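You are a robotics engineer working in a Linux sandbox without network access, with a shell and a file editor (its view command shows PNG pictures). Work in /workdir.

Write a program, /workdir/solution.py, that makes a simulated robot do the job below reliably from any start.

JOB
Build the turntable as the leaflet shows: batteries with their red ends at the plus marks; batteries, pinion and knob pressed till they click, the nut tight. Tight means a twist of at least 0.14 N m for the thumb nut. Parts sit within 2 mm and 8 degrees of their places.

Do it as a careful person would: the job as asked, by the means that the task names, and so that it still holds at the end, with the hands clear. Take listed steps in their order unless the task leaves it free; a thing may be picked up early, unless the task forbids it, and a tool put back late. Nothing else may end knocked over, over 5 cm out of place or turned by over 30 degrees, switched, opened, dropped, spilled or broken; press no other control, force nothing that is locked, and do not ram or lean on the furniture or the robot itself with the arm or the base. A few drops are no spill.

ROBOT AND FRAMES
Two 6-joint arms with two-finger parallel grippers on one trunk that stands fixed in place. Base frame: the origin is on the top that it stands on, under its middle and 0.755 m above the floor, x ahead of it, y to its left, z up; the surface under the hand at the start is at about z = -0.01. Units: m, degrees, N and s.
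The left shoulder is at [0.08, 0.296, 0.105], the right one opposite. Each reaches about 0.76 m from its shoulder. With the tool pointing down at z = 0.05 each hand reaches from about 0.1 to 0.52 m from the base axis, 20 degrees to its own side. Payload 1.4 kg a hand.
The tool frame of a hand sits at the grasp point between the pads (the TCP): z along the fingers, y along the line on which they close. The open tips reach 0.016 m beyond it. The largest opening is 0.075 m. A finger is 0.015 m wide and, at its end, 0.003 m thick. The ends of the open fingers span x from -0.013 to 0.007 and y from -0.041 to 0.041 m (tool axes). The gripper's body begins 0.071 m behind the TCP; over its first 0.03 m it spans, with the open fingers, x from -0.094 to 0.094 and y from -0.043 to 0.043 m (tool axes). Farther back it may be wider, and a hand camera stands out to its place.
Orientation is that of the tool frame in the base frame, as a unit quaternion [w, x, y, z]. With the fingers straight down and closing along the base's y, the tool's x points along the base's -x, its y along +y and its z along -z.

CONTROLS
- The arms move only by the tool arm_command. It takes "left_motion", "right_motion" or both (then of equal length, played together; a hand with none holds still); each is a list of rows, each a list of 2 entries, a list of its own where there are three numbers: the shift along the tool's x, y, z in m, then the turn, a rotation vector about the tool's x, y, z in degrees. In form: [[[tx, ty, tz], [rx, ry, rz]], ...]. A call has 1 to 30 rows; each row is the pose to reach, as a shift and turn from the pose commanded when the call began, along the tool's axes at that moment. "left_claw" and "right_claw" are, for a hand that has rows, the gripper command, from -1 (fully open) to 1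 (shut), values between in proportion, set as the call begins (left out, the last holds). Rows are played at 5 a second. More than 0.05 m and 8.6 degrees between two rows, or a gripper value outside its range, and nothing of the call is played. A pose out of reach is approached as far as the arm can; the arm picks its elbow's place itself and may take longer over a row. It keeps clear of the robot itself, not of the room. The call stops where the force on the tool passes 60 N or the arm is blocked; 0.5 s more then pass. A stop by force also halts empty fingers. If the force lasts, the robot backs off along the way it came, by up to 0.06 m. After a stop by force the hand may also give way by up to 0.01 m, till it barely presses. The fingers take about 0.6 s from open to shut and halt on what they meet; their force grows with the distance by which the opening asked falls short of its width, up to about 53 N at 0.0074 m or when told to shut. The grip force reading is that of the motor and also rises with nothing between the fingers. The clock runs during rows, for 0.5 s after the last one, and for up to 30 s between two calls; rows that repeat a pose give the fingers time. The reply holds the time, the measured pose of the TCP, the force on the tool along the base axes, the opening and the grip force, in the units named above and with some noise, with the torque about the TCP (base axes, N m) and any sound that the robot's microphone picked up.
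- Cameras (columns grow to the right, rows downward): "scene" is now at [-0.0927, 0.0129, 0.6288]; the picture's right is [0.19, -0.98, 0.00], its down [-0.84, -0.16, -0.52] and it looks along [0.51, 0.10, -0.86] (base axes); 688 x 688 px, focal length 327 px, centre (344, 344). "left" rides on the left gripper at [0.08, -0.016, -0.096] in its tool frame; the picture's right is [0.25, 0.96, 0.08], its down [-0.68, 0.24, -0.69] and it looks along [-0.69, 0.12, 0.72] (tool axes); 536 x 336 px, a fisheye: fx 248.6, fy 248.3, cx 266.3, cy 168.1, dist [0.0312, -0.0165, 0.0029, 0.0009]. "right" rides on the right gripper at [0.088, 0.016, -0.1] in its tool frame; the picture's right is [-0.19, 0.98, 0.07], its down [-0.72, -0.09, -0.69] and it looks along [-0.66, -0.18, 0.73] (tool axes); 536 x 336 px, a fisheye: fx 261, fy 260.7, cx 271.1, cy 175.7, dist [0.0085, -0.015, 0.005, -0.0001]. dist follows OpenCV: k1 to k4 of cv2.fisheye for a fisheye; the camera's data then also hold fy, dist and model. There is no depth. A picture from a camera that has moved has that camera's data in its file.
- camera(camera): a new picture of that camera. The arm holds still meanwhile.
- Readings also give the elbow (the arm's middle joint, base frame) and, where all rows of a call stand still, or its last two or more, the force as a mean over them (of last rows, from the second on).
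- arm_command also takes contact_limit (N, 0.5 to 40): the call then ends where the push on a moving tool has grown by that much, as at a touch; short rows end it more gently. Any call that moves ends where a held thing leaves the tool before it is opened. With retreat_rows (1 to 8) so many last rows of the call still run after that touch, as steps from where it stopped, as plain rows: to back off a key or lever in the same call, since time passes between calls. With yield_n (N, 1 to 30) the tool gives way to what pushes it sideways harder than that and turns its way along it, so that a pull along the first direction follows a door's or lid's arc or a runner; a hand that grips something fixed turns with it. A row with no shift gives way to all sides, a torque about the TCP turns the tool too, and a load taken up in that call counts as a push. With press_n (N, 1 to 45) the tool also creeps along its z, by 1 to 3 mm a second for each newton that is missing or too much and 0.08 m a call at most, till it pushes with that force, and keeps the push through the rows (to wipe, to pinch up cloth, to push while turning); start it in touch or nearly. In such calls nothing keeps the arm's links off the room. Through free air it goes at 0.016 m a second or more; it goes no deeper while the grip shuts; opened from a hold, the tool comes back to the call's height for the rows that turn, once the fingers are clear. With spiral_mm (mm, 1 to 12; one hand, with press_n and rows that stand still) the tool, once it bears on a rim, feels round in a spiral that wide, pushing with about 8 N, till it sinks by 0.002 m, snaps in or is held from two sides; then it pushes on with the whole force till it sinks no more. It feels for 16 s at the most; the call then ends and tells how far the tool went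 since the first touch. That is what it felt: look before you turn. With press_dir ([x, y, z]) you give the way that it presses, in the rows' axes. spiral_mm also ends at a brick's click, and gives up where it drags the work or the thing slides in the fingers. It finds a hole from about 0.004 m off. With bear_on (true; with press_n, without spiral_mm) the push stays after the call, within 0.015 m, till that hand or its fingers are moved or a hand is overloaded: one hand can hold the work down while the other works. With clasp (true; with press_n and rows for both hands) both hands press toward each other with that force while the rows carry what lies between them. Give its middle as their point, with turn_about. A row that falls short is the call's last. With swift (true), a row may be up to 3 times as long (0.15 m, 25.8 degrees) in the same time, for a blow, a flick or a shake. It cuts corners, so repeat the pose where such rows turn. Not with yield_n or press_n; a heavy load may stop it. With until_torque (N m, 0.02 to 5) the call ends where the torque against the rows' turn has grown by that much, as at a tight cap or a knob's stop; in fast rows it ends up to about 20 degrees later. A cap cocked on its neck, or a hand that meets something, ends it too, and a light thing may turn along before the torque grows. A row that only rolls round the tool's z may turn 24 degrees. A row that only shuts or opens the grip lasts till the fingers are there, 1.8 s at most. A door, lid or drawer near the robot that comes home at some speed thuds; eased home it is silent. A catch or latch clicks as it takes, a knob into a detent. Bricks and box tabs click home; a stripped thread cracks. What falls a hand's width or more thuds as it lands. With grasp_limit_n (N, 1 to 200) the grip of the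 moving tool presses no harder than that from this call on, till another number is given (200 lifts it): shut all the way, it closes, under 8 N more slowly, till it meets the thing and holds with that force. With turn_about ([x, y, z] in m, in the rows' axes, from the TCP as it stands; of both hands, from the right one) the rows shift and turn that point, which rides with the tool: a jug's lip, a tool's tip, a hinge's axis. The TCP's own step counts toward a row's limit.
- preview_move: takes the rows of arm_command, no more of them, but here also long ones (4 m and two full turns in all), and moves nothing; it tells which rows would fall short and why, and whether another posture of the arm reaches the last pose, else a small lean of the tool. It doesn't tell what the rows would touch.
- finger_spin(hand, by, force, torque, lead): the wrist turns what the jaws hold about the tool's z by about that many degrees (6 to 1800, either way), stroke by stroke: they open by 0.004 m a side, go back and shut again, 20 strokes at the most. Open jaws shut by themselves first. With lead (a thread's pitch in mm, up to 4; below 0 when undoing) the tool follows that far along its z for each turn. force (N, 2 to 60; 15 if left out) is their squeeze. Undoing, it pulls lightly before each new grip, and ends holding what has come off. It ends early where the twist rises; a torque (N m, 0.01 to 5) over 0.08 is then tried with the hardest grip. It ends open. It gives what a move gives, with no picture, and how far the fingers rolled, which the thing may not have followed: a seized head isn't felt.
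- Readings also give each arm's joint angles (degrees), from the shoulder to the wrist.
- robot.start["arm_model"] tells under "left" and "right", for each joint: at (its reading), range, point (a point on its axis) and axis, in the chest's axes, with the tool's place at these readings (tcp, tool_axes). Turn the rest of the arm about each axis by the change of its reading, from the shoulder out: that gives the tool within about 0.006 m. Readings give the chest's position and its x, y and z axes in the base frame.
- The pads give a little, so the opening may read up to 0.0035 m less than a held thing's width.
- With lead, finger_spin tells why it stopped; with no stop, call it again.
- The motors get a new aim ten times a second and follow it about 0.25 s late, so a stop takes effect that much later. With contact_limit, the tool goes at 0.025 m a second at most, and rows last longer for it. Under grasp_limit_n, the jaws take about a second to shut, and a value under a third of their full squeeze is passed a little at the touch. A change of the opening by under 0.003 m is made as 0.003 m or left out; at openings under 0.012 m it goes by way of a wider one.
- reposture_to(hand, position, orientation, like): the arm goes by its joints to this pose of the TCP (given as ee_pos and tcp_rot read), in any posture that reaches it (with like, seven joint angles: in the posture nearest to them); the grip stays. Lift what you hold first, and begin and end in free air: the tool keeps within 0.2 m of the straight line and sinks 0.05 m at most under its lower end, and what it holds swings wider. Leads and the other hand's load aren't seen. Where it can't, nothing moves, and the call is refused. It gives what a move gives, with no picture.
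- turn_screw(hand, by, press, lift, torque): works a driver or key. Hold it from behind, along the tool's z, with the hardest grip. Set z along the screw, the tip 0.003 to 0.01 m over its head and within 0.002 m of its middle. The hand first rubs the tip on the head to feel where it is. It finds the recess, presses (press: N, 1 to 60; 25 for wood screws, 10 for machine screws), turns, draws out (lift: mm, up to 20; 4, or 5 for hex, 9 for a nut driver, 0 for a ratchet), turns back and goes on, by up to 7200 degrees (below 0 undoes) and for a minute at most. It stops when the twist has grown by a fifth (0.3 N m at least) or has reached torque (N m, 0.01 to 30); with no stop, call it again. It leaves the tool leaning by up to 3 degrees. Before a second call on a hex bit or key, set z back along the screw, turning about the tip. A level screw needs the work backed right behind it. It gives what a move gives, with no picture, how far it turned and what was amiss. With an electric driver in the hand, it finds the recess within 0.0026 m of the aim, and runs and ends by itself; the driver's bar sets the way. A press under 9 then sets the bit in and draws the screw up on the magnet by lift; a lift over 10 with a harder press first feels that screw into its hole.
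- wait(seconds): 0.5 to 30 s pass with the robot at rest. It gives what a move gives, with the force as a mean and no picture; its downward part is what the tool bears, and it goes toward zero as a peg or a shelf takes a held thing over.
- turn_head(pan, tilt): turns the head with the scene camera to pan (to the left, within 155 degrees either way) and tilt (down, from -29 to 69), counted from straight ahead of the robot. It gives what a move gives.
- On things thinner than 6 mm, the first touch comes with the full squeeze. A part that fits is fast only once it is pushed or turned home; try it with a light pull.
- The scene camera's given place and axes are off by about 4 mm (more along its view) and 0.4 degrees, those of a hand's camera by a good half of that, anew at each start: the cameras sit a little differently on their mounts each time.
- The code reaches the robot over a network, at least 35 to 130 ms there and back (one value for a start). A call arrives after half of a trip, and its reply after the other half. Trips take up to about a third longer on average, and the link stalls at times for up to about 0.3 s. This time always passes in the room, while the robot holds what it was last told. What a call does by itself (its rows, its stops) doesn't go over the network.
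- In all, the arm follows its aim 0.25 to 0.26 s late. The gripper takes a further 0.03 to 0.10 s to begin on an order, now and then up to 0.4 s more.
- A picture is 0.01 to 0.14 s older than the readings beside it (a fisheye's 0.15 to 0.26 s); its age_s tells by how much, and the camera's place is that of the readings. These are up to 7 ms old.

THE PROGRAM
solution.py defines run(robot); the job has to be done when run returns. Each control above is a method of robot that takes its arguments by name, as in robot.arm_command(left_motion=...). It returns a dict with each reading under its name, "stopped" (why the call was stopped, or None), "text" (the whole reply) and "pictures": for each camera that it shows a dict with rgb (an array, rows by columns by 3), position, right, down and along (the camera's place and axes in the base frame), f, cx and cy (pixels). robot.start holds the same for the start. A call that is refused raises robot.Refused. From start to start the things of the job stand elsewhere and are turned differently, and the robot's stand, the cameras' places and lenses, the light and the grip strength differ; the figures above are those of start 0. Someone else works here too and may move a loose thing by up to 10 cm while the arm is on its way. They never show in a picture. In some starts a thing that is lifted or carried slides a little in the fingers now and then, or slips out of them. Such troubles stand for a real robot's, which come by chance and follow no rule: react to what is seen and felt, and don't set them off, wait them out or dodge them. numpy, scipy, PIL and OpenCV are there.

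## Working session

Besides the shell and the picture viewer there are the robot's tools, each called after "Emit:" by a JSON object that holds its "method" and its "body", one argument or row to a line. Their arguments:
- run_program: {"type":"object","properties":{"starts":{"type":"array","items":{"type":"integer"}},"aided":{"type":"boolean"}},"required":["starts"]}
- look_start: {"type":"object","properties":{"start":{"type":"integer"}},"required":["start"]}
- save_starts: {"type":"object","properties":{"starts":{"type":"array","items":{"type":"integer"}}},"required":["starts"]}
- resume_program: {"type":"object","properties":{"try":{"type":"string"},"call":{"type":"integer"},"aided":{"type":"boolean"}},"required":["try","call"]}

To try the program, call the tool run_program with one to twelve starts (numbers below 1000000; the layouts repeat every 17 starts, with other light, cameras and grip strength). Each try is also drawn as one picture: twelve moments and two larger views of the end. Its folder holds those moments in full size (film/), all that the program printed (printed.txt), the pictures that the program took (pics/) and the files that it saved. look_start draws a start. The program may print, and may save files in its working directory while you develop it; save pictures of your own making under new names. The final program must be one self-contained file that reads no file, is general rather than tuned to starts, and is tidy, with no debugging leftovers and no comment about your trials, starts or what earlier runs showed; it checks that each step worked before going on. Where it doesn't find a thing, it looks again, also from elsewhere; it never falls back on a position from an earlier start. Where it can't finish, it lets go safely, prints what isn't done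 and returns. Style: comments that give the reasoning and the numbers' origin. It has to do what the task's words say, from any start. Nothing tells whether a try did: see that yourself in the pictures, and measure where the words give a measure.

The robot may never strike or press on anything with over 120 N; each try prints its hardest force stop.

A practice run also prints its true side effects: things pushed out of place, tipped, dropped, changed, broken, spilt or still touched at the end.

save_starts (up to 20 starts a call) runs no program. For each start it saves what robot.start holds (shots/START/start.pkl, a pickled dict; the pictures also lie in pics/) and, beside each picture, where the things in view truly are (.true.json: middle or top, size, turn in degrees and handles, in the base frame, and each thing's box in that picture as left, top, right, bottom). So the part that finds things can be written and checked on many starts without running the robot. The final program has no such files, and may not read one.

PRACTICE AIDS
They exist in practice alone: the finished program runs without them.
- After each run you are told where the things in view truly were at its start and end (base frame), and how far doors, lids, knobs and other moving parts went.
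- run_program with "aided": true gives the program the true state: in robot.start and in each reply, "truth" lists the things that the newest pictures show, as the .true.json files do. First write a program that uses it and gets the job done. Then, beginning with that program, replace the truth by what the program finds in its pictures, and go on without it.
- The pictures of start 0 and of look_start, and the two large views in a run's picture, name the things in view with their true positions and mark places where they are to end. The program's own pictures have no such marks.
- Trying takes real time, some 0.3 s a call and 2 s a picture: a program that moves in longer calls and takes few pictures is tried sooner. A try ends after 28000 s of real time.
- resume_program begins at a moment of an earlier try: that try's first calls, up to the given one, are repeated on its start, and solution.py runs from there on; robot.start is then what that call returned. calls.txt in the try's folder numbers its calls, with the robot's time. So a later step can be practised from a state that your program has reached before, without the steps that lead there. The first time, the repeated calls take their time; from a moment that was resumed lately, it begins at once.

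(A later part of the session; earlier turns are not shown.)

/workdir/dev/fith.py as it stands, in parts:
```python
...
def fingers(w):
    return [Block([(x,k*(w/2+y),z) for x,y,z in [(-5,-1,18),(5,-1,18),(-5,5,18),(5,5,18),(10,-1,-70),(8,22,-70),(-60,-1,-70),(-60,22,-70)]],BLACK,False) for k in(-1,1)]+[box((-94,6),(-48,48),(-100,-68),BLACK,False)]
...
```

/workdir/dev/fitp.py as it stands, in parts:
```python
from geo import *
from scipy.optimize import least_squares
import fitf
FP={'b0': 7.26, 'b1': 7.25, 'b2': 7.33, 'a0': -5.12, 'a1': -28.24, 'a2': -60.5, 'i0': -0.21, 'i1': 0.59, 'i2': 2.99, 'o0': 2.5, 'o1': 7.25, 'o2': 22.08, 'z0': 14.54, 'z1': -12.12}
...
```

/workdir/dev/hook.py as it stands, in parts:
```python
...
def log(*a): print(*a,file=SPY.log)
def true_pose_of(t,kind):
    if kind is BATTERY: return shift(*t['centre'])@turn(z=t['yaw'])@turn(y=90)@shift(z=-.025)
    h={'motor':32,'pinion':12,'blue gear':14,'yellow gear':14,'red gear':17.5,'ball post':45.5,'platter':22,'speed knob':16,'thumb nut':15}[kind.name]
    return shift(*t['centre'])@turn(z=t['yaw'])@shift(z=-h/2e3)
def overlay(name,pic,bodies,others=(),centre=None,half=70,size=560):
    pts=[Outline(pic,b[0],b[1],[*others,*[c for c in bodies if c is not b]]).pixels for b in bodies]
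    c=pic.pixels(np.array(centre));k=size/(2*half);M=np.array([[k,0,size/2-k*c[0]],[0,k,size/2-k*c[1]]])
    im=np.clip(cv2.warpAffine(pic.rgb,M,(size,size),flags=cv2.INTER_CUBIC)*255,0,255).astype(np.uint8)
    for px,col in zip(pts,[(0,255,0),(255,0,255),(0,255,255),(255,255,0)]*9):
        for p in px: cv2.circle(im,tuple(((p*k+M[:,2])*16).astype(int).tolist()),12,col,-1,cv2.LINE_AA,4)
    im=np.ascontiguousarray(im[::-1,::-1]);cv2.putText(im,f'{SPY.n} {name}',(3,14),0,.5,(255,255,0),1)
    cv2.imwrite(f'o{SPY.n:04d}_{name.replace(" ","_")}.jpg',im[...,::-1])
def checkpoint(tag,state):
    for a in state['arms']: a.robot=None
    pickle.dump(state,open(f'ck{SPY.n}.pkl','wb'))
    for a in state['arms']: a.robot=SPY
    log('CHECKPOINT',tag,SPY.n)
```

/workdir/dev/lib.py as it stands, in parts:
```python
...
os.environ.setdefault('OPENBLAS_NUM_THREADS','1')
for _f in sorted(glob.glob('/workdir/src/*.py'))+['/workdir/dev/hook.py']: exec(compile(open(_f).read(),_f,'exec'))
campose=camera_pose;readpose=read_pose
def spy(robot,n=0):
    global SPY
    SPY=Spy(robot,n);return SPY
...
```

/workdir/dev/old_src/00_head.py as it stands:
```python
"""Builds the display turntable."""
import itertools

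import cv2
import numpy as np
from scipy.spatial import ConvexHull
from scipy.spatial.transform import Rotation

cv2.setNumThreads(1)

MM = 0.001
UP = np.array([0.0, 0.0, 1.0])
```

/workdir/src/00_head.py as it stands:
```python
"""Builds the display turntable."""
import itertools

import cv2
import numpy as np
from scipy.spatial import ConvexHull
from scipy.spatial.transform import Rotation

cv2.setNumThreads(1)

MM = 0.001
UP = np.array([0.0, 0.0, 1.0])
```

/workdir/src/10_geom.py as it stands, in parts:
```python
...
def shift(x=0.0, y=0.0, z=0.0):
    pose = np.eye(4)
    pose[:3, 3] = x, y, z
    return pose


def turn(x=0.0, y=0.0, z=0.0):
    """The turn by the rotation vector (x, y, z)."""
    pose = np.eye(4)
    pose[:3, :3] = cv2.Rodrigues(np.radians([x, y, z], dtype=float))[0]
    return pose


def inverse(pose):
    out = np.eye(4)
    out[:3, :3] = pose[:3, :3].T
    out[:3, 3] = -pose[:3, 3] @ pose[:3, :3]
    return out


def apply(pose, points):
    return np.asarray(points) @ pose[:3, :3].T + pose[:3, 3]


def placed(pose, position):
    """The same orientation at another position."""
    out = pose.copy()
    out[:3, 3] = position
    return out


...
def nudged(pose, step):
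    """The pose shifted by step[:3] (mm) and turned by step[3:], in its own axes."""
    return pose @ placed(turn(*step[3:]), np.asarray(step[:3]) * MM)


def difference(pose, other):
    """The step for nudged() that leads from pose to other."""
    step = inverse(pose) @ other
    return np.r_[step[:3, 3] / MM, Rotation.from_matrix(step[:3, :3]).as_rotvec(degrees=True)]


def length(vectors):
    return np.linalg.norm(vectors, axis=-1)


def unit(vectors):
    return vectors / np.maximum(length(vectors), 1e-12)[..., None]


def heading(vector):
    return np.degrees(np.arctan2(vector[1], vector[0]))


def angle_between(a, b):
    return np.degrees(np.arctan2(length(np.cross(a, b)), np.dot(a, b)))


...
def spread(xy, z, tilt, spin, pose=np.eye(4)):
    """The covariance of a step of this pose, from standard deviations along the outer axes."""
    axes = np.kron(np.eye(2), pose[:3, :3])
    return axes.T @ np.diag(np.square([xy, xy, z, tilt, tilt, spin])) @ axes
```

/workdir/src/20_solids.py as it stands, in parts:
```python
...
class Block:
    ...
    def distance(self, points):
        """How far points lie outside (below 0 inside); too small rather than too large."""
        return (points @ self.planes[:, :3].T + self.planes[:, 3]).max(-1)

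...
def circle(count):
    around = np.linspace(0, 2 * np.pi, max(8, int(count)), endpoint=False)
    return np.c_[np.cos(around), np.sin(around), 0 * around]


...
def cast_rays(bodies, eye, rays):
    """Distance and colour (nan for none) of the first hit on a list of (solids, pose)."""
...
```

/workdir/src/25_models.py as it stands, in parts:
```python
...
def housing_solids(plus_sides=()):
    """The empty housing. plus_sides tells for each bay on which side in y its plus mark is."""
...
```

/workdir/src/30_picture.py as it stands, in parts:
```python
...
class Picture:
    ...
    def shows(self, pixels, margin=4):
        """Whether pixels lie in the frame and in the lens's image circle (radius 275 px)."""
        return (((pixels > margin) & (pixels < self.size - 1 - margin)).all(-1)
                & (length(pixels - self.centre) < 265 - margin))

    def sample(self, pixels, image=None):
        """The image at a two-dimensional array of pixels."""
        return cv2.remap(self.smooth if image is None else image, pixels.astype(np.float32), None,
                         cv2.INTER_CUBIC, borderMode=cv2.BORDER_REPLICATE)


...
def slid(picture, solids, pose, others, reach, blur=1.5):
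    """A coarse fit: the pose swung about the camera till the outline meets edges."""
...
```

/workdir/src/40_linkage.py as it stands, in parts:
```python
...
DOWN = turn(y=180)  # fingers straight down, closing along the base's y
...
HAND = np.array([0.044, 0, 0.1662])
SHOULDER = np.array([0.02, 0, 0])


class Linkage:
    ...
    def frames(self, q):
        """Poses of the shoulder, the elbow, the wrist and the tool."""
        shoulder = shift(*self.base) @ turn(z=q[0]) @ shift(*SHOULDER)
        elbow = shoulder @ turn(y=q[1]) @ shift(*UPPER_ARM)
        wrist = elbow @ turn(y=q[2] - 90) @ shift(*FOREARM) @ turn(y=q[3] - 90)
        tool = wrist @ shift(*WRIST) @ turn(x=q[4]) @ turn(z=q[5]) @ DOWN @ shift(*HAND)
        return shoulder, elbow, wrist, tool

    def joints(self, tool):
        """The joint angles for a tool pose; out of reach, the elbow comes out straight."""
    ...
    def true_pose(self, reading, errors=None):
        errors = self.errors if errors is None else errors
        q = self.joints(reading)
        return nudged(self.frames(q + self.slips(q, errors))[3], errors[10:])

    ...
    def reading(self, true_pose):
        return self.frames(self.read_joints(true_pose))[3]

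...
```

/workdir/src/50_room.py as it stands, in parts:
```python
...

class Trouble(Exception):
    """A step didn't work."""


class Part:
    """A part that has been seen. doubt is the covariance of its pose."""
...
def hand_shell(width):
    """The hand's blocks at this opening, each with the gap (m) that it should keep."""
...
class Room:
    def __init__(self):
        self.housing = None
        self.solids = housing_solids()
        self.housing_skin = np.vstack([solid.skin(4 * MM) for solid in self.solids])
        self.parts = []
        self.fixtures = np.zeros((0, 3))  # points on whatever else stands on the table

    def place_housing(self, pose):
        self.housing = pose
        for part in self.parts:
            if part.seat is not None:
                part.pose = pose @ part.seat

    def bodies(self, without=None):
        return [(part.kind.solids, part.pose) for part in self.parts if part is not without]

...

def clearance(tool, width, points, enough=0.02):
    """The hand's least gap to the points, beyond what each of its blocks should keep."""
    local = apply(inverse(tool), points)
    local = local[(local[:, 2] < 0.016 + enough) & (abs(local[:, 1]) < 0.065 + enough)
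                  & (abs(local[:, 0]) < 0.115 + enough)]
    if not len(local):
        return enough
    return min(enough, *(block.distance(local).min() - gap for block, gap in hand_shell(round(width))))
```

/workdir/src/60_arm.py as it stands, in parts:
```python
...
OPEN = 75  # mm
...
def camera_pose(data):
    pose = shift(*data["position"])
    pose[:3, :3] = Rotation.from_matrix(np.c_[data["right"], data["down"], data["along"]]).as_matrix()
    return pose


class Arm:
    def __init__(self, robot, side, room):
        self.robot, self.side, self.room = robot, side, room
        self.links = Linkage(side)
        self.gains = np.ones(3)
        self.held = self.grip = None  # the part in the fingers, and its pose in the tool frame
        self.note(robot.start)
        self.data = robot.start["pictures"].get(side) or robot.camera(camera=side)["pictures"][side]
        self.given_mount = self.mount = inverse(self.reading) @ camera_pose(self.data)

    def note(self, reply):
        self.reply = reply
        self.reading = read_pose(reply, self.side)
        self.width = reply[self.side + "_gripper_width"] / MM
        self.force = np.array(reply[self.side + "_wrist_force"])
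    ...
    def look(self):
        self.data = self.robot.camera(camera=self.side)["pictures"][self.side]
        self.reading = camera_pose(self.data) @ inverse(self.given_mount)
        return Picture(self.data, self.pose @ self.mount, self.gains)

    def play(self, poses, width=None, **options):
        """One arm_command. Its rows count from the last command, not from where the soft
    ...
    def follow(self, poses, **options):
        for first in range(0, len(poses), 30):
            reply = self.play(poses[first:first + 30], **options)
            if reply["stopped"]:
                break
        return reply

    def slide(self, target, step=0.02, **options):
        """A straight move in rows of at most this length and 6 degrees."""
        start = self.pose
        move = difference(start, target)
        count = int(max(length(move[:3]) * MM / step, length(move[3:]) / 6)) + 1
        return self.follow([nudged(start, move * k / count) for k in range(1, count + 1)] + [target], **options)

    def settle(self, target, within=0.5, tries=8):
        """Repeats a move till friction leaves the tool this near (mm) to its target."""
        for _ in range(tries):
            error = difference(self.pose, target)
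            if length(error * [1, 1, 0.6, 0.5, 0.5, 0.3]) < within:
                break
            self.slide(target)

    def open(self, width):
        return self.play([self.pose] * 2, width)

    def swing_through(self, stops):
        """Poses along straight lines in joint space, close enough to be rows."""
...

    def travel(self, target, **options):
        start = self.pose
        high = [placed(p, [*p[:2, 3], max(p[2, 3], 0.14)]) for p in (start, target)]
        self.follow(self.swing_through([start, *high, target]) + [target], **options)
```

```bash
cd /workdir && python - <<'E'
p='src/00_head.py';s=open(p).read()
s=s.replace("import itertools","import functools\nimport itertools").replace("from scipy.spatial import","from scipy.optimize import least_squares\nfrom scipy.spatial import")
open(p,'w').write(s)
p='src/50_room.py';s=open(p).read()
s=s[:s.index("def clearance(")]+'''class Space:
    """Rates poses of one hand by how cramped they are, with things standing as they do now."""

    def __init__(self, arm, without=None):
        self.links, room = arm.links, arm.room
        self.points = room.points(without or arm.held)
        self.level = room.housing[2, 3]
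        # Walls have no features to see them by. But a room is convex, so there is none
        # within the outline of everything that is known to be in it.
        known = np.vstack([room.points(arm.held), room.free])[:, :2]
        outline = cv2.approxPolyDP(cv2.convexHull(known.astype(np.float32)), 0.003, True)
        self.limits = ConvexHull(outline[:, 0]).equations

    def gap(self, tool, width, enough=0.02):
        """The hand's least gap to things and the table, beyond what its blocks should keep."""
        shell = hand_shell(round(width))
        gaps = [apply(tool, block.corners)[:, 2].min() - self.level - keep for block, keep in shell if keep]
        local = apply(inverse(tool), self.points)
        local = local[(local[:, 2] < 0.016 + enough) & (abs(local[:, 1]) < 0.065 + enough)
                      & (abs(local[:, 0]) < 0.115 + enough)]
        if len(local):
            gaps += [block.distance(local).min() - keep for block, keep in shell]
        return min(enough, *gaps)

    def strain(self, tool, width):
        """The cost of being near a joint limit, the robot itself or a possible wall."""
        slack = self.links.slack(tool)
        if slack < 0:
            return np.inf
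        shell = hand_shell(round(width))
        own = apply(inverse(tool), self.links.trunk(tool))
        near = min(block.distance(own).min() for block, _ in shell) - TRUNK_RADIUS
        corners = apply(tool, np.vstack([block.corners for block, _ in shell]))
        beyond = (corners[:, :2] @ self.limits[:, :2].T + self.limits[:, 2]).max()
        return short(slack, 6) + 4 * short(near, 0.02) + (max(beyond, 0) / 0.03) ** 2

    def cost(self, tool, width, enough=0.005):
        """0 for a roomy pose. From about CRAMPED on, the hand is likely to touch something."""
        strain = self.strain(tool, width)
        return strain if strain > 4 * CRAMPED else strain + 4 * short(self.gap(tool, width, enough), enough)


def short(value, enough):
    """0 while the value is enough; 1 when it is down to nothing."""
    return max(0.0, 1 - value / enough) ** 2
'''
s=s.replace('''class Trouble''','''CRAMPED = 8


class Trouble''')
s=s.replace('''stands on the table
''','''stands on the table
        self.free = np.zeros((0, 3))  # points where the robot has been
''')
open(p,'w').write(s)
p='src/40_linkage.py';s=open(p).read()
s=s.replace('''SHOULDER = np.array([0.02, 0, 0])
''','''SHOULDER = np.array([0.02, 0, 0])
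TRUNK_RADIUS = 0.05  # of the upper arm, the arm's foot and the camera's mast
''')
s+='''
    def trunk(self, tool):
        """Points along the middle of the arm's foot, its upper arm and the mast."""
        shoulder, elbow = (frame[:3, 3] for frame in self.frames(self.joints(tool))[:2])
        return np.vstack([np.linspace(self.base * [1, 1, 0], self.base, 4), np.linspace(shoulder, elbow, 9),
                          np.linspace(0 * UP, 0.3 * UP, 9)])
'''
open(p,'w').write(s)
p='src/60_arm.py';s=open(p).read()
s=s.replace('''@ camera_pose(self.data)

    def note''','''@ camera_pose(self.data)
        self.sightings = []  # pairs of a reading and the housing's pose in the tool frame
        room.free = np.vstack([room.free, self.links.base + 0.15 * circle(8),
                               *(apply(self.pose, block.corners) for block, _ in hand_shell(OPEN))])

    def note''')
s=s[:s.index("    def travel(")]+'''    def travel(self, target, **options):
        """A move through the air, on the lowest of a few routes that keeps clear of things."""
        start, space = self.pose, Space(self)
        width = max(self.width, options.get("width", 0))

        def raised(pose, rise, inward):
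            toward_foot = unit((self.links.base - pose[:3, 3]) * [1, 1, 0])
            return shift(*(inward * toward_foot + max(0, rise - pose[2, 3]) * UP)) @ pose

        def cost(pose):
            total = space.cost(pose, width, enough=0.02)
            if self.held:
                total += 4 * short(space.load_gap(self.held.kind, pose @ self.grip), 0.02)
            return total

        best, route = np.inf, None
        for inward, rise in itertools.product((0, 0.05, -0.05, 0.1, -0.1, 0.16), (0, 0.08, 0.11, 0.135, 0.16)):
            detour = 6 * rise + 10 * abs(inward)
            stops = [raised(pose, rise, inward) for pose in (start, target)]
            if detour > best or min(map(self.links.slack, stops)) < min(0, self.links.slack(start)):
                continue
            poses = self.swing_through([start, *stops, target])
            halfway = [nudged(a, difference(a, b) / 2) for a, b in zip([start, *poses], poses)]
            worst = 0
            for pose in poses + halfway:
                if min(length(pose[:3, 3] - end[:3, 3]) for end in (start, target)) > 0.003 or not stops:
                    worst = max(worst, min(cost(pose), 1000))
                if worst + detour >= best:
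                    break
            else:
                best, route = worst + detour, poses
        log('route', round(best, 1), len(route or []))
        if best > 3 * CRAMPED:
            raise Trouble("no free way for the hand")
        return self.follow(route + [target], **options)
'''
s=s.replace('''                if min(length(pose[:3, 3] - end[:3, 3]) for end in (start, target)) > 0.003 or not stops:
                    worst = max(worst, min(cost(pose), 1000))
''','''                if min(length(difference(pose, end)) for end in (start, target)) > 3:
                    worst = max(worst, cost(pose))
''')
open(p,'w').write(s)
p='src/50_room.py';s=open(p).read()
s=s.replace('''    def strain(''','''    def load_gap(self, kind, pose):
        """The least gap between things and a carried part."""
        local = apply(inverse(pose), self.points)
        return np.maximum(length(local[:, :2]) - kind.radius, abs(local[:, 2] - kind.height / 2) - kind.height / 2).min()

    def strain(''')
open(p,'w').write(s)
E
cat > src/70_calibrate.py <<'E'


# ----------------------------------------------------------------------------
# Calibration: the fingers show how a camera sits on its hand, and the housing,
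# seen from many sides, how the hand's true pose differs from its readings.
# ----------------------------------------------------------------------------

def calibrate_mount(arm):
    picture = arm.look()
    solids, tool = arm.hand
    # The camera's given place is good to 2.3 mm. Its turn can't be told from a shift here.
    fit = Fit(picture, solids, tool, spread(2.3, 2.3, 0.1, 0.1), start=slid(picture, solids, tool, (), 15))
    log('mount', arm.side, difference(tool, fit.pose), fit.support)
    arm.mount = inverse(fit.pose) @ picture.pose


def viewpoint(arm, point, height, yaw, pitch=0.0, roll=0.0, sight=27.0):
    """The tool pose, this high above a point, from which the camera sees it clear of the fingers.

    yaw counts from the direction in which the arm reaches out; pitch leans the fingers
    away from the camera; sight is the angle between the line of sight and the fingers.
    """
    tool = turn(z=heading(point - arm.links.base) + yaw) @ turn(y=-pitch) @ turn(x=roll) @ DOWN
    eye = apply(tool, arm.mount[:3, 3] * [1, 0, 1])
    ray = apply(tool @ turn(y=-sight), UP)
    return placed(tool, point - eye + ray * (height + eye[2]) / ray[2])


def sight_housing(arm, picture, doubt=3.0):
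    """The housing's pose as this picture shows it, if it is within about doubt (mm) of its last."""
    room = arm.room
    others = [arm.hand, *room.bodies()]
    start, reaches = room.housing, (6, 4, 2.5)
    if doubt > 3:
        start, reaches = slid(picture, room.solids, room.housing, others, 40, 2), (10, 6, 4, 2.5)
    fit = Fit(picture, room.solids, room.housing, spread(doubt, doubt, doubt / 5, doubt / 5), others, reaches, start)
    log('housing', difference(room.housing, fit.pose), round(fit.support, 2), fit.count)
    return fit.pose if fit.support > 0.55 and fit.count > 60 else None


def balance_white(arm, picture, housing):
    """Sets the camera's gains so that the housing's floor comes out as WHITE."""
    floor = np.array(list(itertools.product(range(-90, 91, 6), range(-90, 91, 6), [FLOOR]))) * MM
    points = apply(housing, floor)
    depth, _ = cast_rays([arm.hand, (arm.room.solids, housing)], picture.eye, unit(points - picture.eye))
    pixels = picture.pixels(points)
    clear = picture.shows(pixels) & (depth > length(points - picture.eye) - MM)
    arm.gains = arm.gains * WHITE / np.percentile(picture.sample(pixels[None, clear])[0], 70, axis=0)


def solve_links(arm, free_housing):
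    """Fits the arm's errors, and if asked the pose of the level housing, to its sightings."""
    links, room = arm.links, arm.room
    level = placed(turn(z=heading(room.housing[:3, 0])), room.housing[:3, 3])

    def housing(values):
        return nudged(level, np.r_[values[-4:-1], 0, 0, values[-1]])

    def misfit(values):
        # Backlash and the fit leave about 1 mm and 0.2 degrees in each sighting.
        errors = [difference(links.true_pose(reading, values[:-4]), housing(values) @ inverse(seen))
                  / [1, 1, 1, 0.2, 0.2, 0.2] for reading, seen in arm.sightings]
        return np.r_[np.ravel(errors), (values[:-4] - links.USUAL) / links.SPREAD,
                     values[-4:] / [2, 2, 1, 0.5] / (20 if free_housing else 1)]

    result = least_squares(misfit, np.r_[links.errors, np.zeros(4)], loss="soft_l1", f_scale=2, max_nfev=12)
    links.errors = result.x[:-4]
    log('links', links.errors, result.x[-4:], result.fun[:-20].reshape(-1, 6).std(0))
    if free_housing:
        room.place_housing(housing(result.x))


def calibrate_links(arm, views, free_housing):
    for view in views:
        target = viewpoint(arm, apply(arm.room.housing, [-0.01, 0, 0.02]), *view)
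        if Space(arm).cost(target, OPEN, enough=0.03) > CRAMPED:
            log('skip view', view)
            continue
        arm.travel(target)
        picture = arm.look()
        seen = sight_housing(arm, picture, doubt=30)
        if seen is not None:
            if not arm.sightings:
                balance_white(arm, picture, seen)
            arm.sightings.append((arm.reading, inverse(arm.pose) @ seen))
            solve_links(arm, free_housing)
E
cat > dev/exp.py <<'E'
# experiments; executed in lib's namespace
KINDS={k.name:k for k in(BATTERY,MOTOR,PINION,BLUE_GEAR,YELLOW_GEAR,RED_GEAR,POST,PLATTER,KNOB,NUT)}
def setup(robot):
    room=Room();L=Arm(robot,'left',room);R=Arm(robot,'right',room)
    T=robot.start['truth']
    for t in T:
        if t['name'] in KINDS: room.parts.append(Part(KINDS[t['name']],true_pose_of(t,KINDS[t['name']]),None))
    calibrate_mount(L);calibrate_mount(R)
    L.follow(L.swing_through([L.pose,placed(DOWN,[.2,.42,.14]),placed(DOWN,[.27,.18,.14])]));L.look()
    h=[t for t in T+robot.truth if t['name']=='turntable housing'][0]
    room.housing=shift(*h['centre'][:2],h['foot_top_z'][0])@turn(z=h['yaw']+90);room.solids=housing_solids((-1,-1,-1));log('true housing',h)
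    room.fixtures=apply(room.housing,[(.028+.15*a,y,.265*a) for a in np.linspace(0,1,25) for y in np.linspace(.11,.53,40)])
    calibrate_links(L,[(.13,30),(.12,90),(.12,-30),(.13,-90),(.12,0,20),(.13,-70,25,0,33),(.13,90,25,0,33),(.12,10,0,20),(.12,10,0,-20)],True)
    log('H',room.housing[:3,3]*1e3,L.gains)
    return dict(arms=[L,R],room=room)
def grip_pose(kind,lean,along=None):
    """tool in part frame"""
    if kind is BATTERY: s=25 if along is None else along
    else: s=kind.top-kind.depth+5*np.cos(np.radians(lean))+7*abs(np.sin(np.radians(lean)))
    return shift(z=s*MM)@DOWN@turn(y=lean)@shift(z=-.011)
def best_pose(arm,part,pose,grip,width,spins=None,extra=lambda t:0):
    sp=Space(arm,part);c=[]
    for phi in (range(0,360,6 if part.kind is BATTERY else 10) if spins is None else spins):
        t=pose@turn(z=phi)@grip
        if t[2,2]>-.7: continue
        c.append((sp.cost(t,width)+.3*(arm.links.joints(t)[5]/100)**2+(angle_between(t[:3,2],-UP)/20)**2+extra(t),phi,t))
    b=min(c,key=lambda x:x[0]);log('pose cost',round(b[0],2),b[1],'gap',round(sp.gap(b[2],width)*1e3,1),'tilt',angle_between(b[2][:3,2],-UP).round(),arm.links.joints(b[2]));return b
def see(arm,part,pic,doubt,reach=0,name='see'):
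    others=[arm.hand,*arm.room.bodies(part)];g=part.pose
    if length(g[:2,3]-arm.room.housing[:2,3])<.2: others.append((arm.room.solids,arm.room.housing))
    f=Fit(pic,part.kind.solids,g,doubt,others,(6,4,2.5),slid(pic,part.kind.solids,g,others,reach) if reach else g)
    log(name,part.kind.name,'world',(f.pose[:3,3]-g[:3,3])*1e3,difference(g,f.pose)[3:],round(f.support,2),f.count)
    part.pose=f.pose;part.doubt=np.linalg.inv(f.weight+np.linalg.inv(doubt))
    overlay(name,pic,[(part.kind.solids,f.pose),(arm.room.solids,arm.room.housing)],[arm.hand,*arm.room.bodies(part)],part.middle,200 if part.kind is PLATTER else 70)
    return f
def truth_of(part):
    c=[t for t in SPY.truth or [] if t['name']==part.kind.name]
    if c:
        t=min(c,key=lambda t:length(t['centre']-part.middle));h=[t for t in SPY.truth if t['name']=='turntable housing']
        rel=apply(inverse(shift(*h[0]['centre'][:2],h[0]['foot_top_z'][0])@turn(z=h[0]['yaw']+90)),t['centre'])*1e3 if h else None
        log('TRUTH',t['name'],t['centre'],t['yaw'],t['tilt'],t['foot_top_z'],'in housing',rel,h and (h[0]['centre'],h[0]['yaw']))
def pick(arm,part,leans=(0,),extra=lambda t:0):
    k=part.kind;w=k.width+14
    _,phi,t,g=min([(*best_pose(arm,part,part.pose,grip_pose(k,a),w,(0,90,180,270) if k is RED_GEAR else None,extra),grip_pose(k,a)) for a in leans],key=lambda x:x[0])
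    G=turn(z=phi)@g
    side=max([shift(z=.06)@t@shift(y=y) for y in(-.05,.05)],key=lambda p:-Space(arm).cost(p,OPEN,.02))
    arm.travel(side,width=OPEN);see(arm,part,arm.look(),spread(4,2,.5,.5 if k is BATTERY else 2,part.pose),12)
    arm.slide(shift(z=.04)@part.pose@G,width=max(w,50));see(arm,part,arm.look(),part.doubt+spread(.5,.5,.2,2,part.pose))
    arm.open(w);arm.settle(shift(z=.012+k.depth*MM*(k is not BATTERY)/2)@part.pose@G,1);arm.settle(part.pose@G,.8,3)
    see(arm,part,arm.look(),part.doubt+spread(.5,.5,.2,1,part.pose));truth_of(part)
    arm.play([arm.pose]*5,0)
    arm.grip=inverse(arm.pose)@part.pose;arm.grip[1,3]-=apply(arm.grip,UP*k.height/2)[1];arm.held=part
    arm.slide(shift(z=.04)@arm.pose)
    in_hand(arm,arm.look());truth_of(part)
def in_hand(arm,pic):
    part=arm.held;part.pose=arm.pose@arm.grip;A=np.kron(np.eye(2),arm.grip[:3,:3])
    see(arm,part,pic,A.T@np.diag(np.square([1.5,.7,.5,.5,1,.5]))@A,name='held');arm.grip=inverse(arm.pose)@part.pose;log('grip',apply(arm.grip,UP*part.kind.height/2)*1e3,arm.grip[:3,2])
def above(arm,seat,rise,spins=None,extra=lambda t:0):
    part=arm.held;room=arm.room
    _,phi,t=best_pose(arm,part,room.housing@seat,inverse(arm.grip),part.kind.width+5,spins,extra);seat=seat@turn(z=phi)
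    goal=lambda h:room.housing@shift(z=h)@seat@inverse(arm.grip)
    arm.travel(goal(rise+.02))
    for h in(rise+.004,rise+.002):
        pic=arm.look();H=sight_housing(arm,pic)
        if H is not None: room.place_housing(H)
        in_hand(arm,pic);arm.settle(goal(h),.5);log('err',difference(goal(h),arm.pose))
    return goal,seat
def report(arm,part,seat):
    pic=arm.look();H=sight_housing(arm,pic)
    if H is not None: arm.room.place_housing(H)
    if arm.held: in_hand(arm,pic)
    else: see(arm,part,pic,spread(1,2,2,2,part.pose))
    log('SEAT',apply(inverse(arm.room.housing),part.pose[:3,3])*1e3-seat[:3,3]*1e3,difference(arm.room.housing@seat,part.pose)[3:]);truth_of(part)
def at(xy,z): return shift(xy[0]*MM,xy[1]*MM,z*MM)
def let_go(arm,seat,up=.04):
    part=arm.held;arm.held=None;arm.play([arm.pose]*3,part.kind.width+5);arm.slide(arm.pose@shift(z=-up));arm.open(50);report(arm,part,seat);part.seat=seat
def loose(room,kind): return [p for p in room.parts if p.kind is kind and p.seat is None]
def resume(robot,f):
    n=int(f.split('ck')[-1][:-4]);r=spy(robot,n);st=pickle.load(open('/workdir/runs/'+f,'rb'))
    for a in st['arms']: a.robot=r;a.note(r.start)
    return r,st
E
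echo "exec(compile(open('/workdir/dev/exp.py').read(),'exp.py','exec'))" >> dev/lib.py
cat > solution.py <<'E'
import sys;sys.path.insert(0,'/workdir/dev')
from lib import *
def run(robot):
    robot=spy(robot);st=setup(robot);L,R=st['arms'];room=st['room'];checkpoint('setup',st)
    for x in BAYS[:1]:
        part=loose(room,BATTERY)[-1];pick(L,part,(90,))
        goal,seat=above(L,at((x,25),17.9)@turn(x=90),.013);checkpoint('above',st)
        report(L,part,seat)
        L.slide(goal(0),step=.003,contact_limit=6);log(difference(goal(0),L.pose));report(L,part,seat)
        for f in (10,25,42):
            L.play([L.pose]*8,press_n=f);log(difference(goal(0),L.pose));report(L,part,seat)
        let_go(L,seat);checkpoint('done',st)
E
```

```text
(no output)
```

Emit:
{"method": "run_program", "body": {
  "starts": [15],
  "aided": true
}}

```text
start 15: the program crashed; ended at 23 s after 14 calls; force stops 0; side effects: none; picture: runs/007_start15/film.png
truly, at the start (base frame, m): motor middle [0.298, 0.035, 0.01], turned 68.0 degrees; blue gear middle [0.072, 0.583, 0.001], turned -70.0 degrees; yellow gear middle [0.236, 0.394, 0.01], turned 74.0 degrees; red gear middle [0.243, 0.458, 0.012], turned 129.0 degrees; ball post middle [0.182, 0.376, 0.026], turned 33.0 degrees; ball post middle [0.16, 0.412, 0.026], turned 126.0 degrees; ball post middle [0.149, 0.451, 0.026], turned 88.0 degrees; ball post middle [0.221, 0.578, 0.026], turned 123.0 degrees; platter middle [0.421, -0.283, 0.014], turned 73.0 degrees; pinion middle [0.188, -0.034, 0.0], turned -94.0 degrees; battery middle [0.459, 0.073, 0.01], turned -25.0 degrees; battery middle [0.162, 0.053, 0.001], turned -78.0 degrees; battery middle [0.378, 0.009, 0.001], turned -6.0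 degrees; thumb nut middle [0.22, -0.346, 0.011], turned -86.0 degrees; speed knob middle [0.251, 0.029, 0.002], turned 50.0 degrees; turntable leaflet middle [0.384, 0.547, 0.136], turned -86.0 degrees
truly, at the end (base frame, m): motor middle [0.298, 0.035, 0.01], turned 68.0 degrees; blue gear middle [0.072, 0.583, 0.001], turned -70.0 degrees; yellow gear middle [0.236, 0.394, 0.01], turned 74.0 degrees; red gear middle [0.243, 0.458, 0.012], turned 129.0 degrees; ball post middle [0.182, 0.376, 0.026], turned 33.0 degrees; ball post middle [0.16, 0.412, 0.026], turned 126.0 degrees; ball post middle [0.149, 0.451, 0.026], turned 88.0 degrees; ball post middle [0.221, 0.578, 0.026], turned 123.0 degrees; platter middle [0.421, -0.283, 0.014], turned 73.0 degrees; pinion middle [0.188, -0.034, 0.0], turned -94.0 degrees; battery middle [0.459, 0.073, 0.01], turned -25.0 degrees; battery middle [0.162, 0.053, 0.001], turned -78.0 degrees; battery middle [0.378, 0.009, 0.001], turned -6.0 degrees; thumb nut middle [0.22, -0.346, 0.011], turned -86.0 degrees; speed knob middle [0.251, 0.029, 0.002], turned 50.0 degrees; turntable housing middle [0.282, 0.22, 0.046], turned -86.0 degrees
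Traceback (most recent call last):
  File "solution.py", line 6, in run
    part=loose(room,BATTERY)[-1];pick(L,part,(90,))
                                 ~~~~^^^^^^^^^^^^^^
  File "exp.py", line 47, in pick
  File "/workdir/src/60_arm.py", line 136, in travel
    raise Trouble("no free way for the hand")
lib.Trouble: no free way for the hand
```

```bash
cd /workdir && cat runs/007_start15/log.txt | cut -c1-220
```

```text
  #1 camera left
mount left [-2.04  1.12  0.5   0.03 -0.   -0.03] 0.9139784946236559
  #2 camera right
mount right [ 2.07 -1.29 -1.58  0.05 -0.01 -0.02] 0.7336683417085427
  #3 t3.5 l 13 [-110.7 -357.6  -19.2]  -> [269.9 180.9 141.6] F [-1.1, 0.5, -1.2] w 75.0 0.2  
  #4 camera left
true housing {'name': 'turntable housing', 'centre': [0.282, 0.22, 0.046], 'size': [0.21, 0.2, 0.086], 'yaw': -86.0, 'tilt': 0, 'foot_top_z': [0.003, 0.089]}
route 0.1 4
  #5 t5.3 l 5 [ 27.4  33.  -14.4]  -> [247.2 210.  155. ] F [1.4, -0.8, 0.8] w 75.0 0.0  
  #6 camera left
housing [-3.56 -1.58 -4.56 -0.22  0.55 -1.91] 0.82 944
links [ 0.01 -0.06 -0.07 -0.25  0.41  0.15  0.05  0.09  0.6   0.5  -0.    0.   -0.02 -0.   -0.01 -0.  ] [-0.35 -0.43 -3.91 -1.74] [0. 0. 0. 0. 0. 0.]
route 0.0 10
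  #7 t8.6 l 11 [-12.2 -19.1  13.8]  -> [260.3 194.8 144.4] F [-0.1, -0.1, 0.2] w 75.0 0.1  
  #8 camera left
housing [ 0.43 -1.47  0.04  0.04 -0.09  0.02] 0.86 989
links [-0.    0.05 -0.03 -0.41  0.36  0.63  0.05  0.1   0.6   0.5  -0.27 -0.11  0.01 -0.05 -0.01  0.01] [ 0.88 -1.13 -0.66  0.47] [0.19 0.48 0.03 0.03 0.14 0.04]
route 1.0 22
  #9 t14.6 l 23 [-39.3  20.    3.5]  -> [256.1 236.9 137.9] F [2.7, -0.2, 0.2] w 75.0 0.1  
  #10 camera left
housing [-0.34  0.79  0.89  0.16  0.05 -0.16] 0.93 924
links [ 0.    0.12 -0.06 -0.47  0.27  0.42  0.05  0.1   0.61  0.51 -0.37 -0.07  0.01 -0.08 -0.07  0.  ] [ 0.31 -0.21  0.19 -0.26] [0.23 0.33 0.41 0.16 0.1  0.38]
route 0.0 10
  #11 t18.0 l 11 [-10.1  27.8 -12.9]  -> [283.1 248.6 150.4] F [0.8, 0.6, -1.0] w 75.0 0.0  
  #12 camera left
housing [ 0.63  0.23 -0.16  0.15 -0.08 -0.27] 0.82 923
links [ 0.    0.09 -0.07 -0.4   0.22  0.42  0.05  0.09  0.6   0.51 -0.45 -0.15  0.01 -0.1  -0.12  0.01] [-0.09 -0.17  0.17 -0.07] [0.18 0.3  0.35 0.18 0.16 0.66]
skip view (0.12, 0, 20)
skip view (0.13, -70, 25, 0, 33)
skip view (0.13, 90, 25, 0, 33)
skip view (0.12, 10, 0, 20)
route 1.9 17
  #13 t23.0 l 18 [  4.4 -36.8   8.8]  -> [250.1 265.4 142.1] F [0.1, -0.5, 0.3] w 75.0 0.1  
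  #14 camera left
housing [-1.61  2.22 -0.63  0.3  -0.13  0.17] 0.95 893
links [-0.   -0.22 -0.19  0.06  0.16  0.98  0.05  0.09  0.67  0.41 -0.63 -0.11  0.11 -0.08 -0.13  0.  ] [-1.8   0.61  1.67  0.59] [0.52 0.37 0.33 0.66 0.19 0.69]
H [281.03 218.62   0.45] [1.05 1.17 1.15]
CHECKPOINT setup 14
pose cost inf 138 gap -7.5 tilt 42.0 [ -30.45   18.97  122.03   18.57  -37.53 -148.54]
route inf 0
```

```bash
cd /workdir && python - <<'E'
p='src/70_calibrate.py';s=open(p).read()
s=s[:s.index("def calibrate_links")]+'''def varied_views(arm, point, count):
    """Roomy tool poses that look at a point, with joint angles as different as can be."""
    space = Space(arm)
    views = [viewpoint(arm, point, *view) for view in itertools.product(
        (0.09, 0.13), range(-100, 101, 25), (-15, 0, 20, 35), (-20, 0, 20), (22, 34))]
    views = [view for view in views if space.cost(view, OPEN, enough=0.035) < 1]
    # The arm's big joints count double, as they move the hand farther.
    joints = np.array([arm.links.joints(view) for view in views]).reshape(-1, 6) * [2, 2, 2, 1, 1, 0.5]
    chosen = [0][:len(views)]
    while len(chosen) < min(count, len(views)):
        chosen.append(length(joints[:, None] - joints[chosen]).min(1).argmax())
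    return [views[i] for i in sorted(chosen, key=lambda i: joints[i, 5])]


def calibrate_links(arm, count, free_housing):
    for view in varied_views(arm, apply(arm.room.housing, [-0.01, 0, 0.02]), count):
        arm.travel(view)
        picture = arm.look()
        seen = sight_housing(arm, picture, doubt=30)
        if seen is not None:
            if not arm.sightings:
                balance_white(arm, picture, seen)
            arm.sightings.append((arm.reading, inverse(arm.pose) @ seen))
            solve_links(arm, free_housing)
'''
open(p,'w').write(s)
p='dev/exp.py';s=open(p).read()
import re
s=re.sub(r"calibrate_links\(L,\[.*\],True\)","calibrate_links(L,10,True)",s)
open(p,'w').write(s)
E
sed -i 's/pick(L,part,(90,))/pick(L,part,(90,-90))/' solution.py
```

```text
(no output)
```

Emit:
{"method": "run_program", "body": {
  "starts": [15],
  "aided": true
}}

```text
start 15: the program ran to its end; ended at 84 s after 64 calls; force stops 0; side effects: spin case is still touched; picture: runs/008_start15/film.png
truly, at the start (base frame, m): motor middle [0.298, 0.035, 0.01], turned 68.0 degrees; blue gear middle [0.072, 0.583, 0.001], turned -70.0 degrees; yellow gear middle [0.236, 0.394, 0.01], turned 74.0 degrees; red gear middle [0.243, 0.458, 0.012], turned 129.0 degrees; ball post middle [0.182, 0.376, 0.026], turned 33.0 degrees; ball post middle [0.16, 0.412, 0.026], turned 126.0 degrees; ball post middle [0.149, 0.451, 0.026], turned 88.0 degrees; ball post middle [0.221, 0.578, 0.026], turned 123.0 degrees; platter middle [0.421, -0.283, 0.014], turned 73.0 degrees; pinion middle [0.188, -0.034, 0.0], turned -94.0 degrees; battery middle [0.459, 0.073, 0.01], turned -25.0 degrees; battery middle [0.162, 0.053, 0.001], turned -78.0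 degrees; battery middle [0.378, 0.009, 0.001], turned -6.0 degrees; thumb nut middle [0.22, -0.346, 0.011], turned -86.0 degrees; speed knob middle [0.251, 0.029, 0.002], turned 50.0 degrees; turntable leaflet middle [0.384, 0.547, 0.136], turned -86.0 degrees
truly, at the end (base frame, m): motor middle [0.298, 0.035, 0.01], turned 68.0 degrees; blue gear middle [0.072, 0.583, 0.001], turned -70.0 degrees; yellow gear middle [0.237, 0.394, 0.01], turned 74.0 degrees; red gear middle [0.243, 0.458, 0.012], turned 129.0 degrees; ball post middle [0.182, 0.376, 0.026], turned 33.0 degrees; ball post middle [0.16, 0.412, 0.026], turned 126.0 degrees; ball post middle [0.149, 0.451, 0.026], turned 88.0 degrees; ball post middle [0.221, 0.578, 0.026], turned 123.0 degrees; platter middle [0.421, -0.283, 0.014], turned 73.0 degrees; pinion middle [0.188, -0.034, 0.0], turned -94.0 degrees; battery middle [0.459, 0.073, 0.011], turned -25.0 degrees; battery middle [0.162, 0.053, 0.001], turned -78.0 degrees; battery middle [0.26, 0.224, 0.027], turned -86.0 degrees; thumb nut middle [0.221, -0.346, 0.011], turned -86.0 degrees; speed knob middle [0.251, 0.029, 0.002], turned 50.0 degrees; turntable housing middle [0.286, 0.221, 0.046], turned -87.0 degrees
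```

```bash
cd /workdir && cat > dev/l <<'E'
#!/bin/bash
# newest run's log from the first checkpoint on
d=$(ls -d /workdir/runs/* | tail -1); echo $d; grep -v "camera" $d/log.txt | cut -c1-${1:-260}
E
chmod +x dev/l; dev/l | sed -n '/CHECKPOINT setup/,$p'; dev/l | sed '/CHECKPOINT setup/q' | grep -E "^(housing|H )"; dev/l | grep ^links | tail -1
```

```text
CHECKPOINT setup 24
pose cost inf 138 gap -8.0 tilt 42.0 [ -30.45   18.97  122.03   18.57  -37.53 -148.54]
pose cost 0.03 0 gap 20.0 tilt 0.0 [-39.25  48.13  62.23  69.64   0.    33.25]
route 0 12
  #25 t40.8 l 13 [ -28.  -192.9  129.2] {'claw': -1.0} -> [381.3  58.2  70.4] F [-2.2, 1.4, -0.9] w 75.0 0.1  
see battery world [-0.51 -2.77 -0.06] [0.11 0.03 0.  ] 1.0 77
  #27 t42.3 l 4 [ -3.  -51.7  18.1] {'claw': -0.33} -> [379.8   8.4  56. ] F [-2.9, 2.4, 0.2] w 50.1 0.0  
see battery world [-0.2  -0.53 -0.66] [ 0.48 -0.02  0.  ] 0.99 90
  #29 t43.7 l 2 [ 0.  0. -0.] {'claw': 0.25} -> [380.    8.2  56.2] F [-2.3, 0.8, -0.2] w 28.0 0.0  
  #30 t44.9 l 3 [ 2.2 -2.8 32.3]  -> [376.3   5.2  24.1] F [2.4, -0.8, 0.9] w 28.0 0.0  
  #31 t45.9 l 2 [-1.1  0.4  0.1]  -> [375.9   5.8  19.9] F [1.8, -1.1, -0.6] w 28.0 0.1  
  #32 t46.9 l 2 [-1.5 -0.2 -4.1]  -> [377.    4.6  24.8] F [-0.2, 1.5, -1.4] w 28.0 0.0  
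  #33 t47.9 l 2 [-0.3  0.9  0.8]  -> [377.4   4.9  24.7] F [-1.6, 1.4, 0.3] w 28.0 0.0  
  #34 t48.9 l 2 [ 0.   0.6 12.7]  -> [378.2   3.7  16.8] F [1.0, 0.1, 0.3] w 28.0 0.0  
  #35 t49.9 l 2 [1.  1.6 4.8]  -> [377.2   4.9  12.8] F [1.3, -0.3, 2.6] w 28.0 0.0  
see battery world [-0.05  0.26  0.97] [-0.02 -0.05  0.  ] 0.84 118
TRUTH battery [0.378, 0.009, 0.001] -6.0 0 [-0.006, 0.009] in housing None []
  #37 t51.9 l 5 [0. 0. 0.] {'claw': 1.0} -> [376.9   5.   12.7] F [-0.6, 1.9, 0.2] w 13.2 53.8  
  #38 t53.1 l 3 [  0.1  -0.2 -40. ]  -> [378.2   5.3  47.5] F [-1.6, 2.3, -1.5] w 13.2 53.8  
held battery world [-0.28  0.28  0.15] [-0.06 -0.29  0.  ] 0.78 89
grip [ 0.5   0.27 10.48] [-1.  0. -0.]
TRUTH battery [0.378, 0.007, 0.036] -6.0 1 [0.029, 0.044] in housing None []
pose cost 2.62 282 gap 1.3 tilt 12.0 [-38.95 -12.48 139.16  44.57   8.12 -48.42]
route 2.6 17
  #40 t57.8 l 18 [150.3 191.7 -16.2]  -> [255.9 214.7  66.3] F [-0.6, -0.4, 0.2] w 13.2 54.1  
housing [ 0.24  0.71  0.21 -0.19  0.03  0.21] 0.84 1281
held battery world [-0.01  0.02  0.14] [ 0.   -0.14 -0.  ] 0.89 73
grip [ 0.51  0.29 10.28] [-1.   -0.   -0.01]
  #42 t59.3 l 2 [ 1.1 -5.  18.4]  -> [254.1 216.7  47.3] F [0.1, -1.6, -0.2] w 13.2 54.5  
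  #43 t60.3 l 2 [-0.3  1.2  0.4]  -> [255.9 217.1  46.1] F [0.5, -0.4, 0.9] w 13.2 53.6  
  #44 t61.3 l 2 [-0.7 -0.4 -1.1]  -> [254.  217.5  45.8] F [0.9, -1.1, -0.3] w 13.2 54.3  
  #45 t62.3 l 2 [-1.1  1.5 -1. ]  -> [254.5 217.5  45.8] F [-0.7, 0.8, 0.1] w 13.2 54.5  
  #46 t63.3 l 2 [-1.1  1.  -1.2]  -> [255.5 216.1  46.9] F [-0.6, 0.5, -0.5] w 13.2 53.7  
err [-0.34  0.09  0.25  0.14 -0.02  0.14]
housing [-0.88 -1.37  0.16 -0.02 -0.08 -0.19] 0.8 1338
held battery world [-0.38  0.15  0.07] [-0.13 -0.35 -0.  ] 0.88 92
grip [ 0.69 -0.01  9.99] [-1.    0.   -0.01]
  #48 t64.8 l 2 [-1.4 -1.3  1.4]  -> [254.4 214.1  45.9] F [-1.1, 1.3, -0.5] w 13.2 54.2  
  #49 t65.8 l 2 [0.8 0.2 1. ]  -> [255.9 214.1  45.1] F [0.3, -0.3, -0.3] w 13.2 53.9  
  #50 t66.8 l 2 [ 0.8 -1.1 -0.1]  -> [255.7 214.   45.8] F [0.5, 0.2, -1.5] w 13.2 53.9  
  #51 t67.8 l 2 [ 0.9 -1.   0.6]  -> [254.9 215.   45.4] F [0.6, 0.4, -0.4] w 13.2 54.1  
err [ 0.13  0.16 -0.35 -0.11 -0.18 -0.  ]
CHECKPOINT above 51
housing [-0.08  0.44  0.26 -0.03 -0.01  0.09] 0.79 1300
held battery world [-0.06  0.15  0.08] [-0.12 -0.   -0.  ] 0.89 92
grip [0.84 0.01 9.9 ] [-1.    0.   -0.01]
SEAT [ 0.22 -0.07 15.26] [-0.   -0.04  0.13]
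TRUTH battery [0.256, 0.219, 0.036] -86.0 12 [0.027, 0.044] in housing [-26.01   0.82  33.  ] ([0.282, 0.22, 0.046], -86.0)
  #53 t69.9 l 7 [-0.1 -3.4 15. ] {'contact_limit': 6} -> [253.7 216.3  41.6] F [0.6, 0.2, -0.3] w 13.2 53.7 stopped in row 5 (left hand): the force on the tool changed by as much as was asked; the commanded pose now lies on the row's line, as far along as the 
[  1.38   1.46 -11.38  -0.29   0.31   0.03]
housing [-0.26 -0.48 -0.22 -0.01  0.01 -0.1 ] 0.79 1278
held battery world [ 0.07 -0.    0.15] [0.06 0.12 0.  ] 0.92 92
grip [0.83 0.09 9.82] [-1.    0.   -0.01]
SEAT [-0.56  2.16 11.86] [0.04 0.51 0.3 ]
TRUTH battery [0.255, 0.221, 0.032] -86.0 12 [0.023, 0.041] in housing [-26.86   2.88  29.  ] ([0.282, 0.22, 0.046], -86.0)
  #55 t72.6 l 8 [ 0. -0.  0.] {'press_n': 10} -> [257.5 216.7  38.5] F [-1.6, -1.6, 8.0] w 13.2 53.7  
[ 1.94  4.9  -7.8  -0.88  0.85 -0.06]
housing [ 0.12  0.76 -0.31 -0.1   0.11  0.22] 0.79 1289
held battery world [-0.02 -0.49 -0.03] [0.2  0.26 0.  ] 0.69 83
grip [ 0.34 -0.05  9.93] [-1.   -0.   -0.01]
SEAT [3.2  0.99 9.47] [0.45 1.19 0.94]
TRUTH battery [0.258, 0.22, 0.03] -86.0 14 [0.019, 0.041] in housing [-23.94   1.67  27.  ] ([0.282, 0.22, 0.046], -86.0)
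  #57 t75.3 l 8 [ 0. -0.  0.] {'press_n': 25} -> [257.6 216.8  35.8] F [-7.4, -2.9, 23.2] w 13.2 53.9  
[ 0.71  4.21 -5.36 -0.61  1.38  0.73]
housing [-0.48  0.42 -2.17  0.28  0.36  0.  ] 0.8 1288
held battery world [ 0.09 -0.27 -0.01] [ 0.14  0.21 -0.  ] 0.65 83
grip [ 0.07 -0.03 10.04] [-1. -0. -0.]
SEAT [3.55 0.63 8.78] [0.77 1.4  0.98]
TRUTH battery [0.259, 0.22, 0.03] -86.0 14 [0.018, 0.041] in housing [-22.94   1.6   27.  ] ([0.282, 0.22, 0.046], -86.0)
  #59 t78.0 l 8 [ 0. -0.  0.] {'press_n': 42} -> [256.4 218.3  30.4] F [-14.1, -3.4, 37.6] w 13.2 53.7  
[ 1.65  2.8  -2.17 -0.37  2.12  1.13]
housing [-1.55  1.63 -2.81  0.29  0.33  0.04] 0.77 1281
held battery world [ 0.35 -1.32  0.1 ] [-0.12  0.03 -0.  ] 0.46 67
grip [-1.26  0.32  9.96] [-1. -0. -0.]
SEAT [ 4.54 -0.45  6.49] [0.97 1.86 0.73]
TRUTH battery [0.259, 0.22, 0.029] -86.0 16 [0.018, 0.041] in housing [-22.94   1.6   26.  ] ([0.282, 0.22, 0.046], -86.0)
  #61 t80.8 l 3 [ 0. -0.  0.] {'claw': 0.49} -> [254.7 220.8  35.9] F [0.2, 0.6, -0.2] w 19.3 0.2  
  #62 t82.2 l 4 [ -0.1  -0.1 -40.2]  -> [253.  219.5  33.2] F [-0.3, 1.3, -1.5] w 19.3 0.2  
  #63 t83.4 l 2 [ 0. -0.  0.] {'claw': -0.33} -> [247.4 221.3  34.6] F [-2.3, 0.8, 1.4] w 50.1 0.1  
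housing [ 0.59 -0.8   1.35 -0.12  0.17  0.47] 0.18 1054
see battery world [0.56 0.11 0.87] [-1.13 -0.23 -0.  ] 0.32 99
SEAT [ 5.09 -0.37  7.37] [-0.15  1.63  0.75]
TRUTH battery [0.26, 0.224, 0.027] -86.0 16 [0.013, 0.04] in housing [-25.81   4.36  24.  ] ([0.286, 0.221, 0.046], -87.0)
CHECKPOINT done 64
housing [-1.32  1.17 -4.83  0.82 -0.48 -1.64] 0.85 998
housing [-1.7  -1.9  -0.68 -0.37  0.67 -0.4 ] 0.84 911
housing [ 0.53 -0.76  0.95 -0.63 -0.15  0.09] 0.82 780
housing [-1.01 -1.15  0.61 -0.56  0.34  0.01] 0.89 983
housing [-0.9   1.15  0.49 -0.01  0.43  0.11] 0.84 1107
housing [-1.7  -0.98  0.07  0.13  0.87  0.02] 0.86 1006
housing [-0.95 -2.03 -0.54 -0.18  0.14 -0.16] 0.8 960
housing [-0.5  -1.67  0.42 -0.5   0.18 -0.14] 0.89 764
housing [ 0.11 -1.42  0.61 -0.57  0.08 -0.11] 0.91 841
housing [ 1.02 -2.25  0.76 -0.57 -0.17 -0.02] 0.85 733
H [280.75 218.14   0.84] [1.12 1.25 1.22]
links [ 0.   -0.1  -0.09 -0.05  0.11  1.28  0.    0.1   0.61 -0.67 -1.   -0.09 -0.43 -0.14 -0.18  0.  ] [-0.09 -0.11  0.48 -0.08] [0.43 0.53 0.55 1.05 0.89 0.53]
```

```bash
cd /workdir && grep -A0 "#53" runs/008_start15/log.txt | cut -c120-700; cat > solution.py <<'E'
import sys;sys.path.insert(0,'/workdir/dev')
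from lib import *
def run(robot):
    robot,st=resume(robot,'008_start15/ck24.pkl');L,R=st['arms'];room=st['room']
    L.travel(placed(DOWN,[.33,.13,.1]))
    out=open('out.txt','w',buffering=1)
    Z=[[0,0,0],[0,0,0]]
    L.look();P0=L.reading.copy();q0=L.links.joints(P0)
    def show(tag):
        L.look();print(tag,(L.reading[:3,3]-P0[:3,3])*1e3,L.links.joints(L.reading)-q0,L.reply.get('left_mean force'),file=out)
    def cmd(tag,rows,**kw):
        L.note(robot.arm_command(left_motion=rows,**kw));show(tag)
    def qrow(dq):
        d=difference(P0,L.links.frames(q0+dq)[3]);return [(d[:3]*MM).tolist(),d[3:].tolist()]
    for i in range(8): cmd('zero1',[Z])
    for i in range(4): cmd('zero10',[Z]*10)
    for i in range(2): L.note(robot.wait(seconds=2));show('wait')
    for i in range(10): cmd('dither',[qrow(np.array([1,1,-1,1,1,1])*a*(-1)**i) for a in(1,-.8,.6,-.5,.4,-.3,.2,-.1,0,0)])
    for i in range(6): cmd('up-down',[[[0,0,-.01],[0,0,0]]]*2+[Z,Z])
    for i in range(14): cmd('z+.5',[[[0,0,.0005],[0,0,0]]]*2)
    for i in range(14): cmd('x+.3',[[[.0003,0,0],[0,0,0]]]*2)
E
```

```text
row 5 (left hand): the force on the tool changed by as much as was asked; the commanded pose now lies on the row's line, as far along as the tool got stopped in row 5 (left hand): the force on the tool changed by as much as was asked; the commanded pose now lies on the row's line, as far along as the tool got
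```

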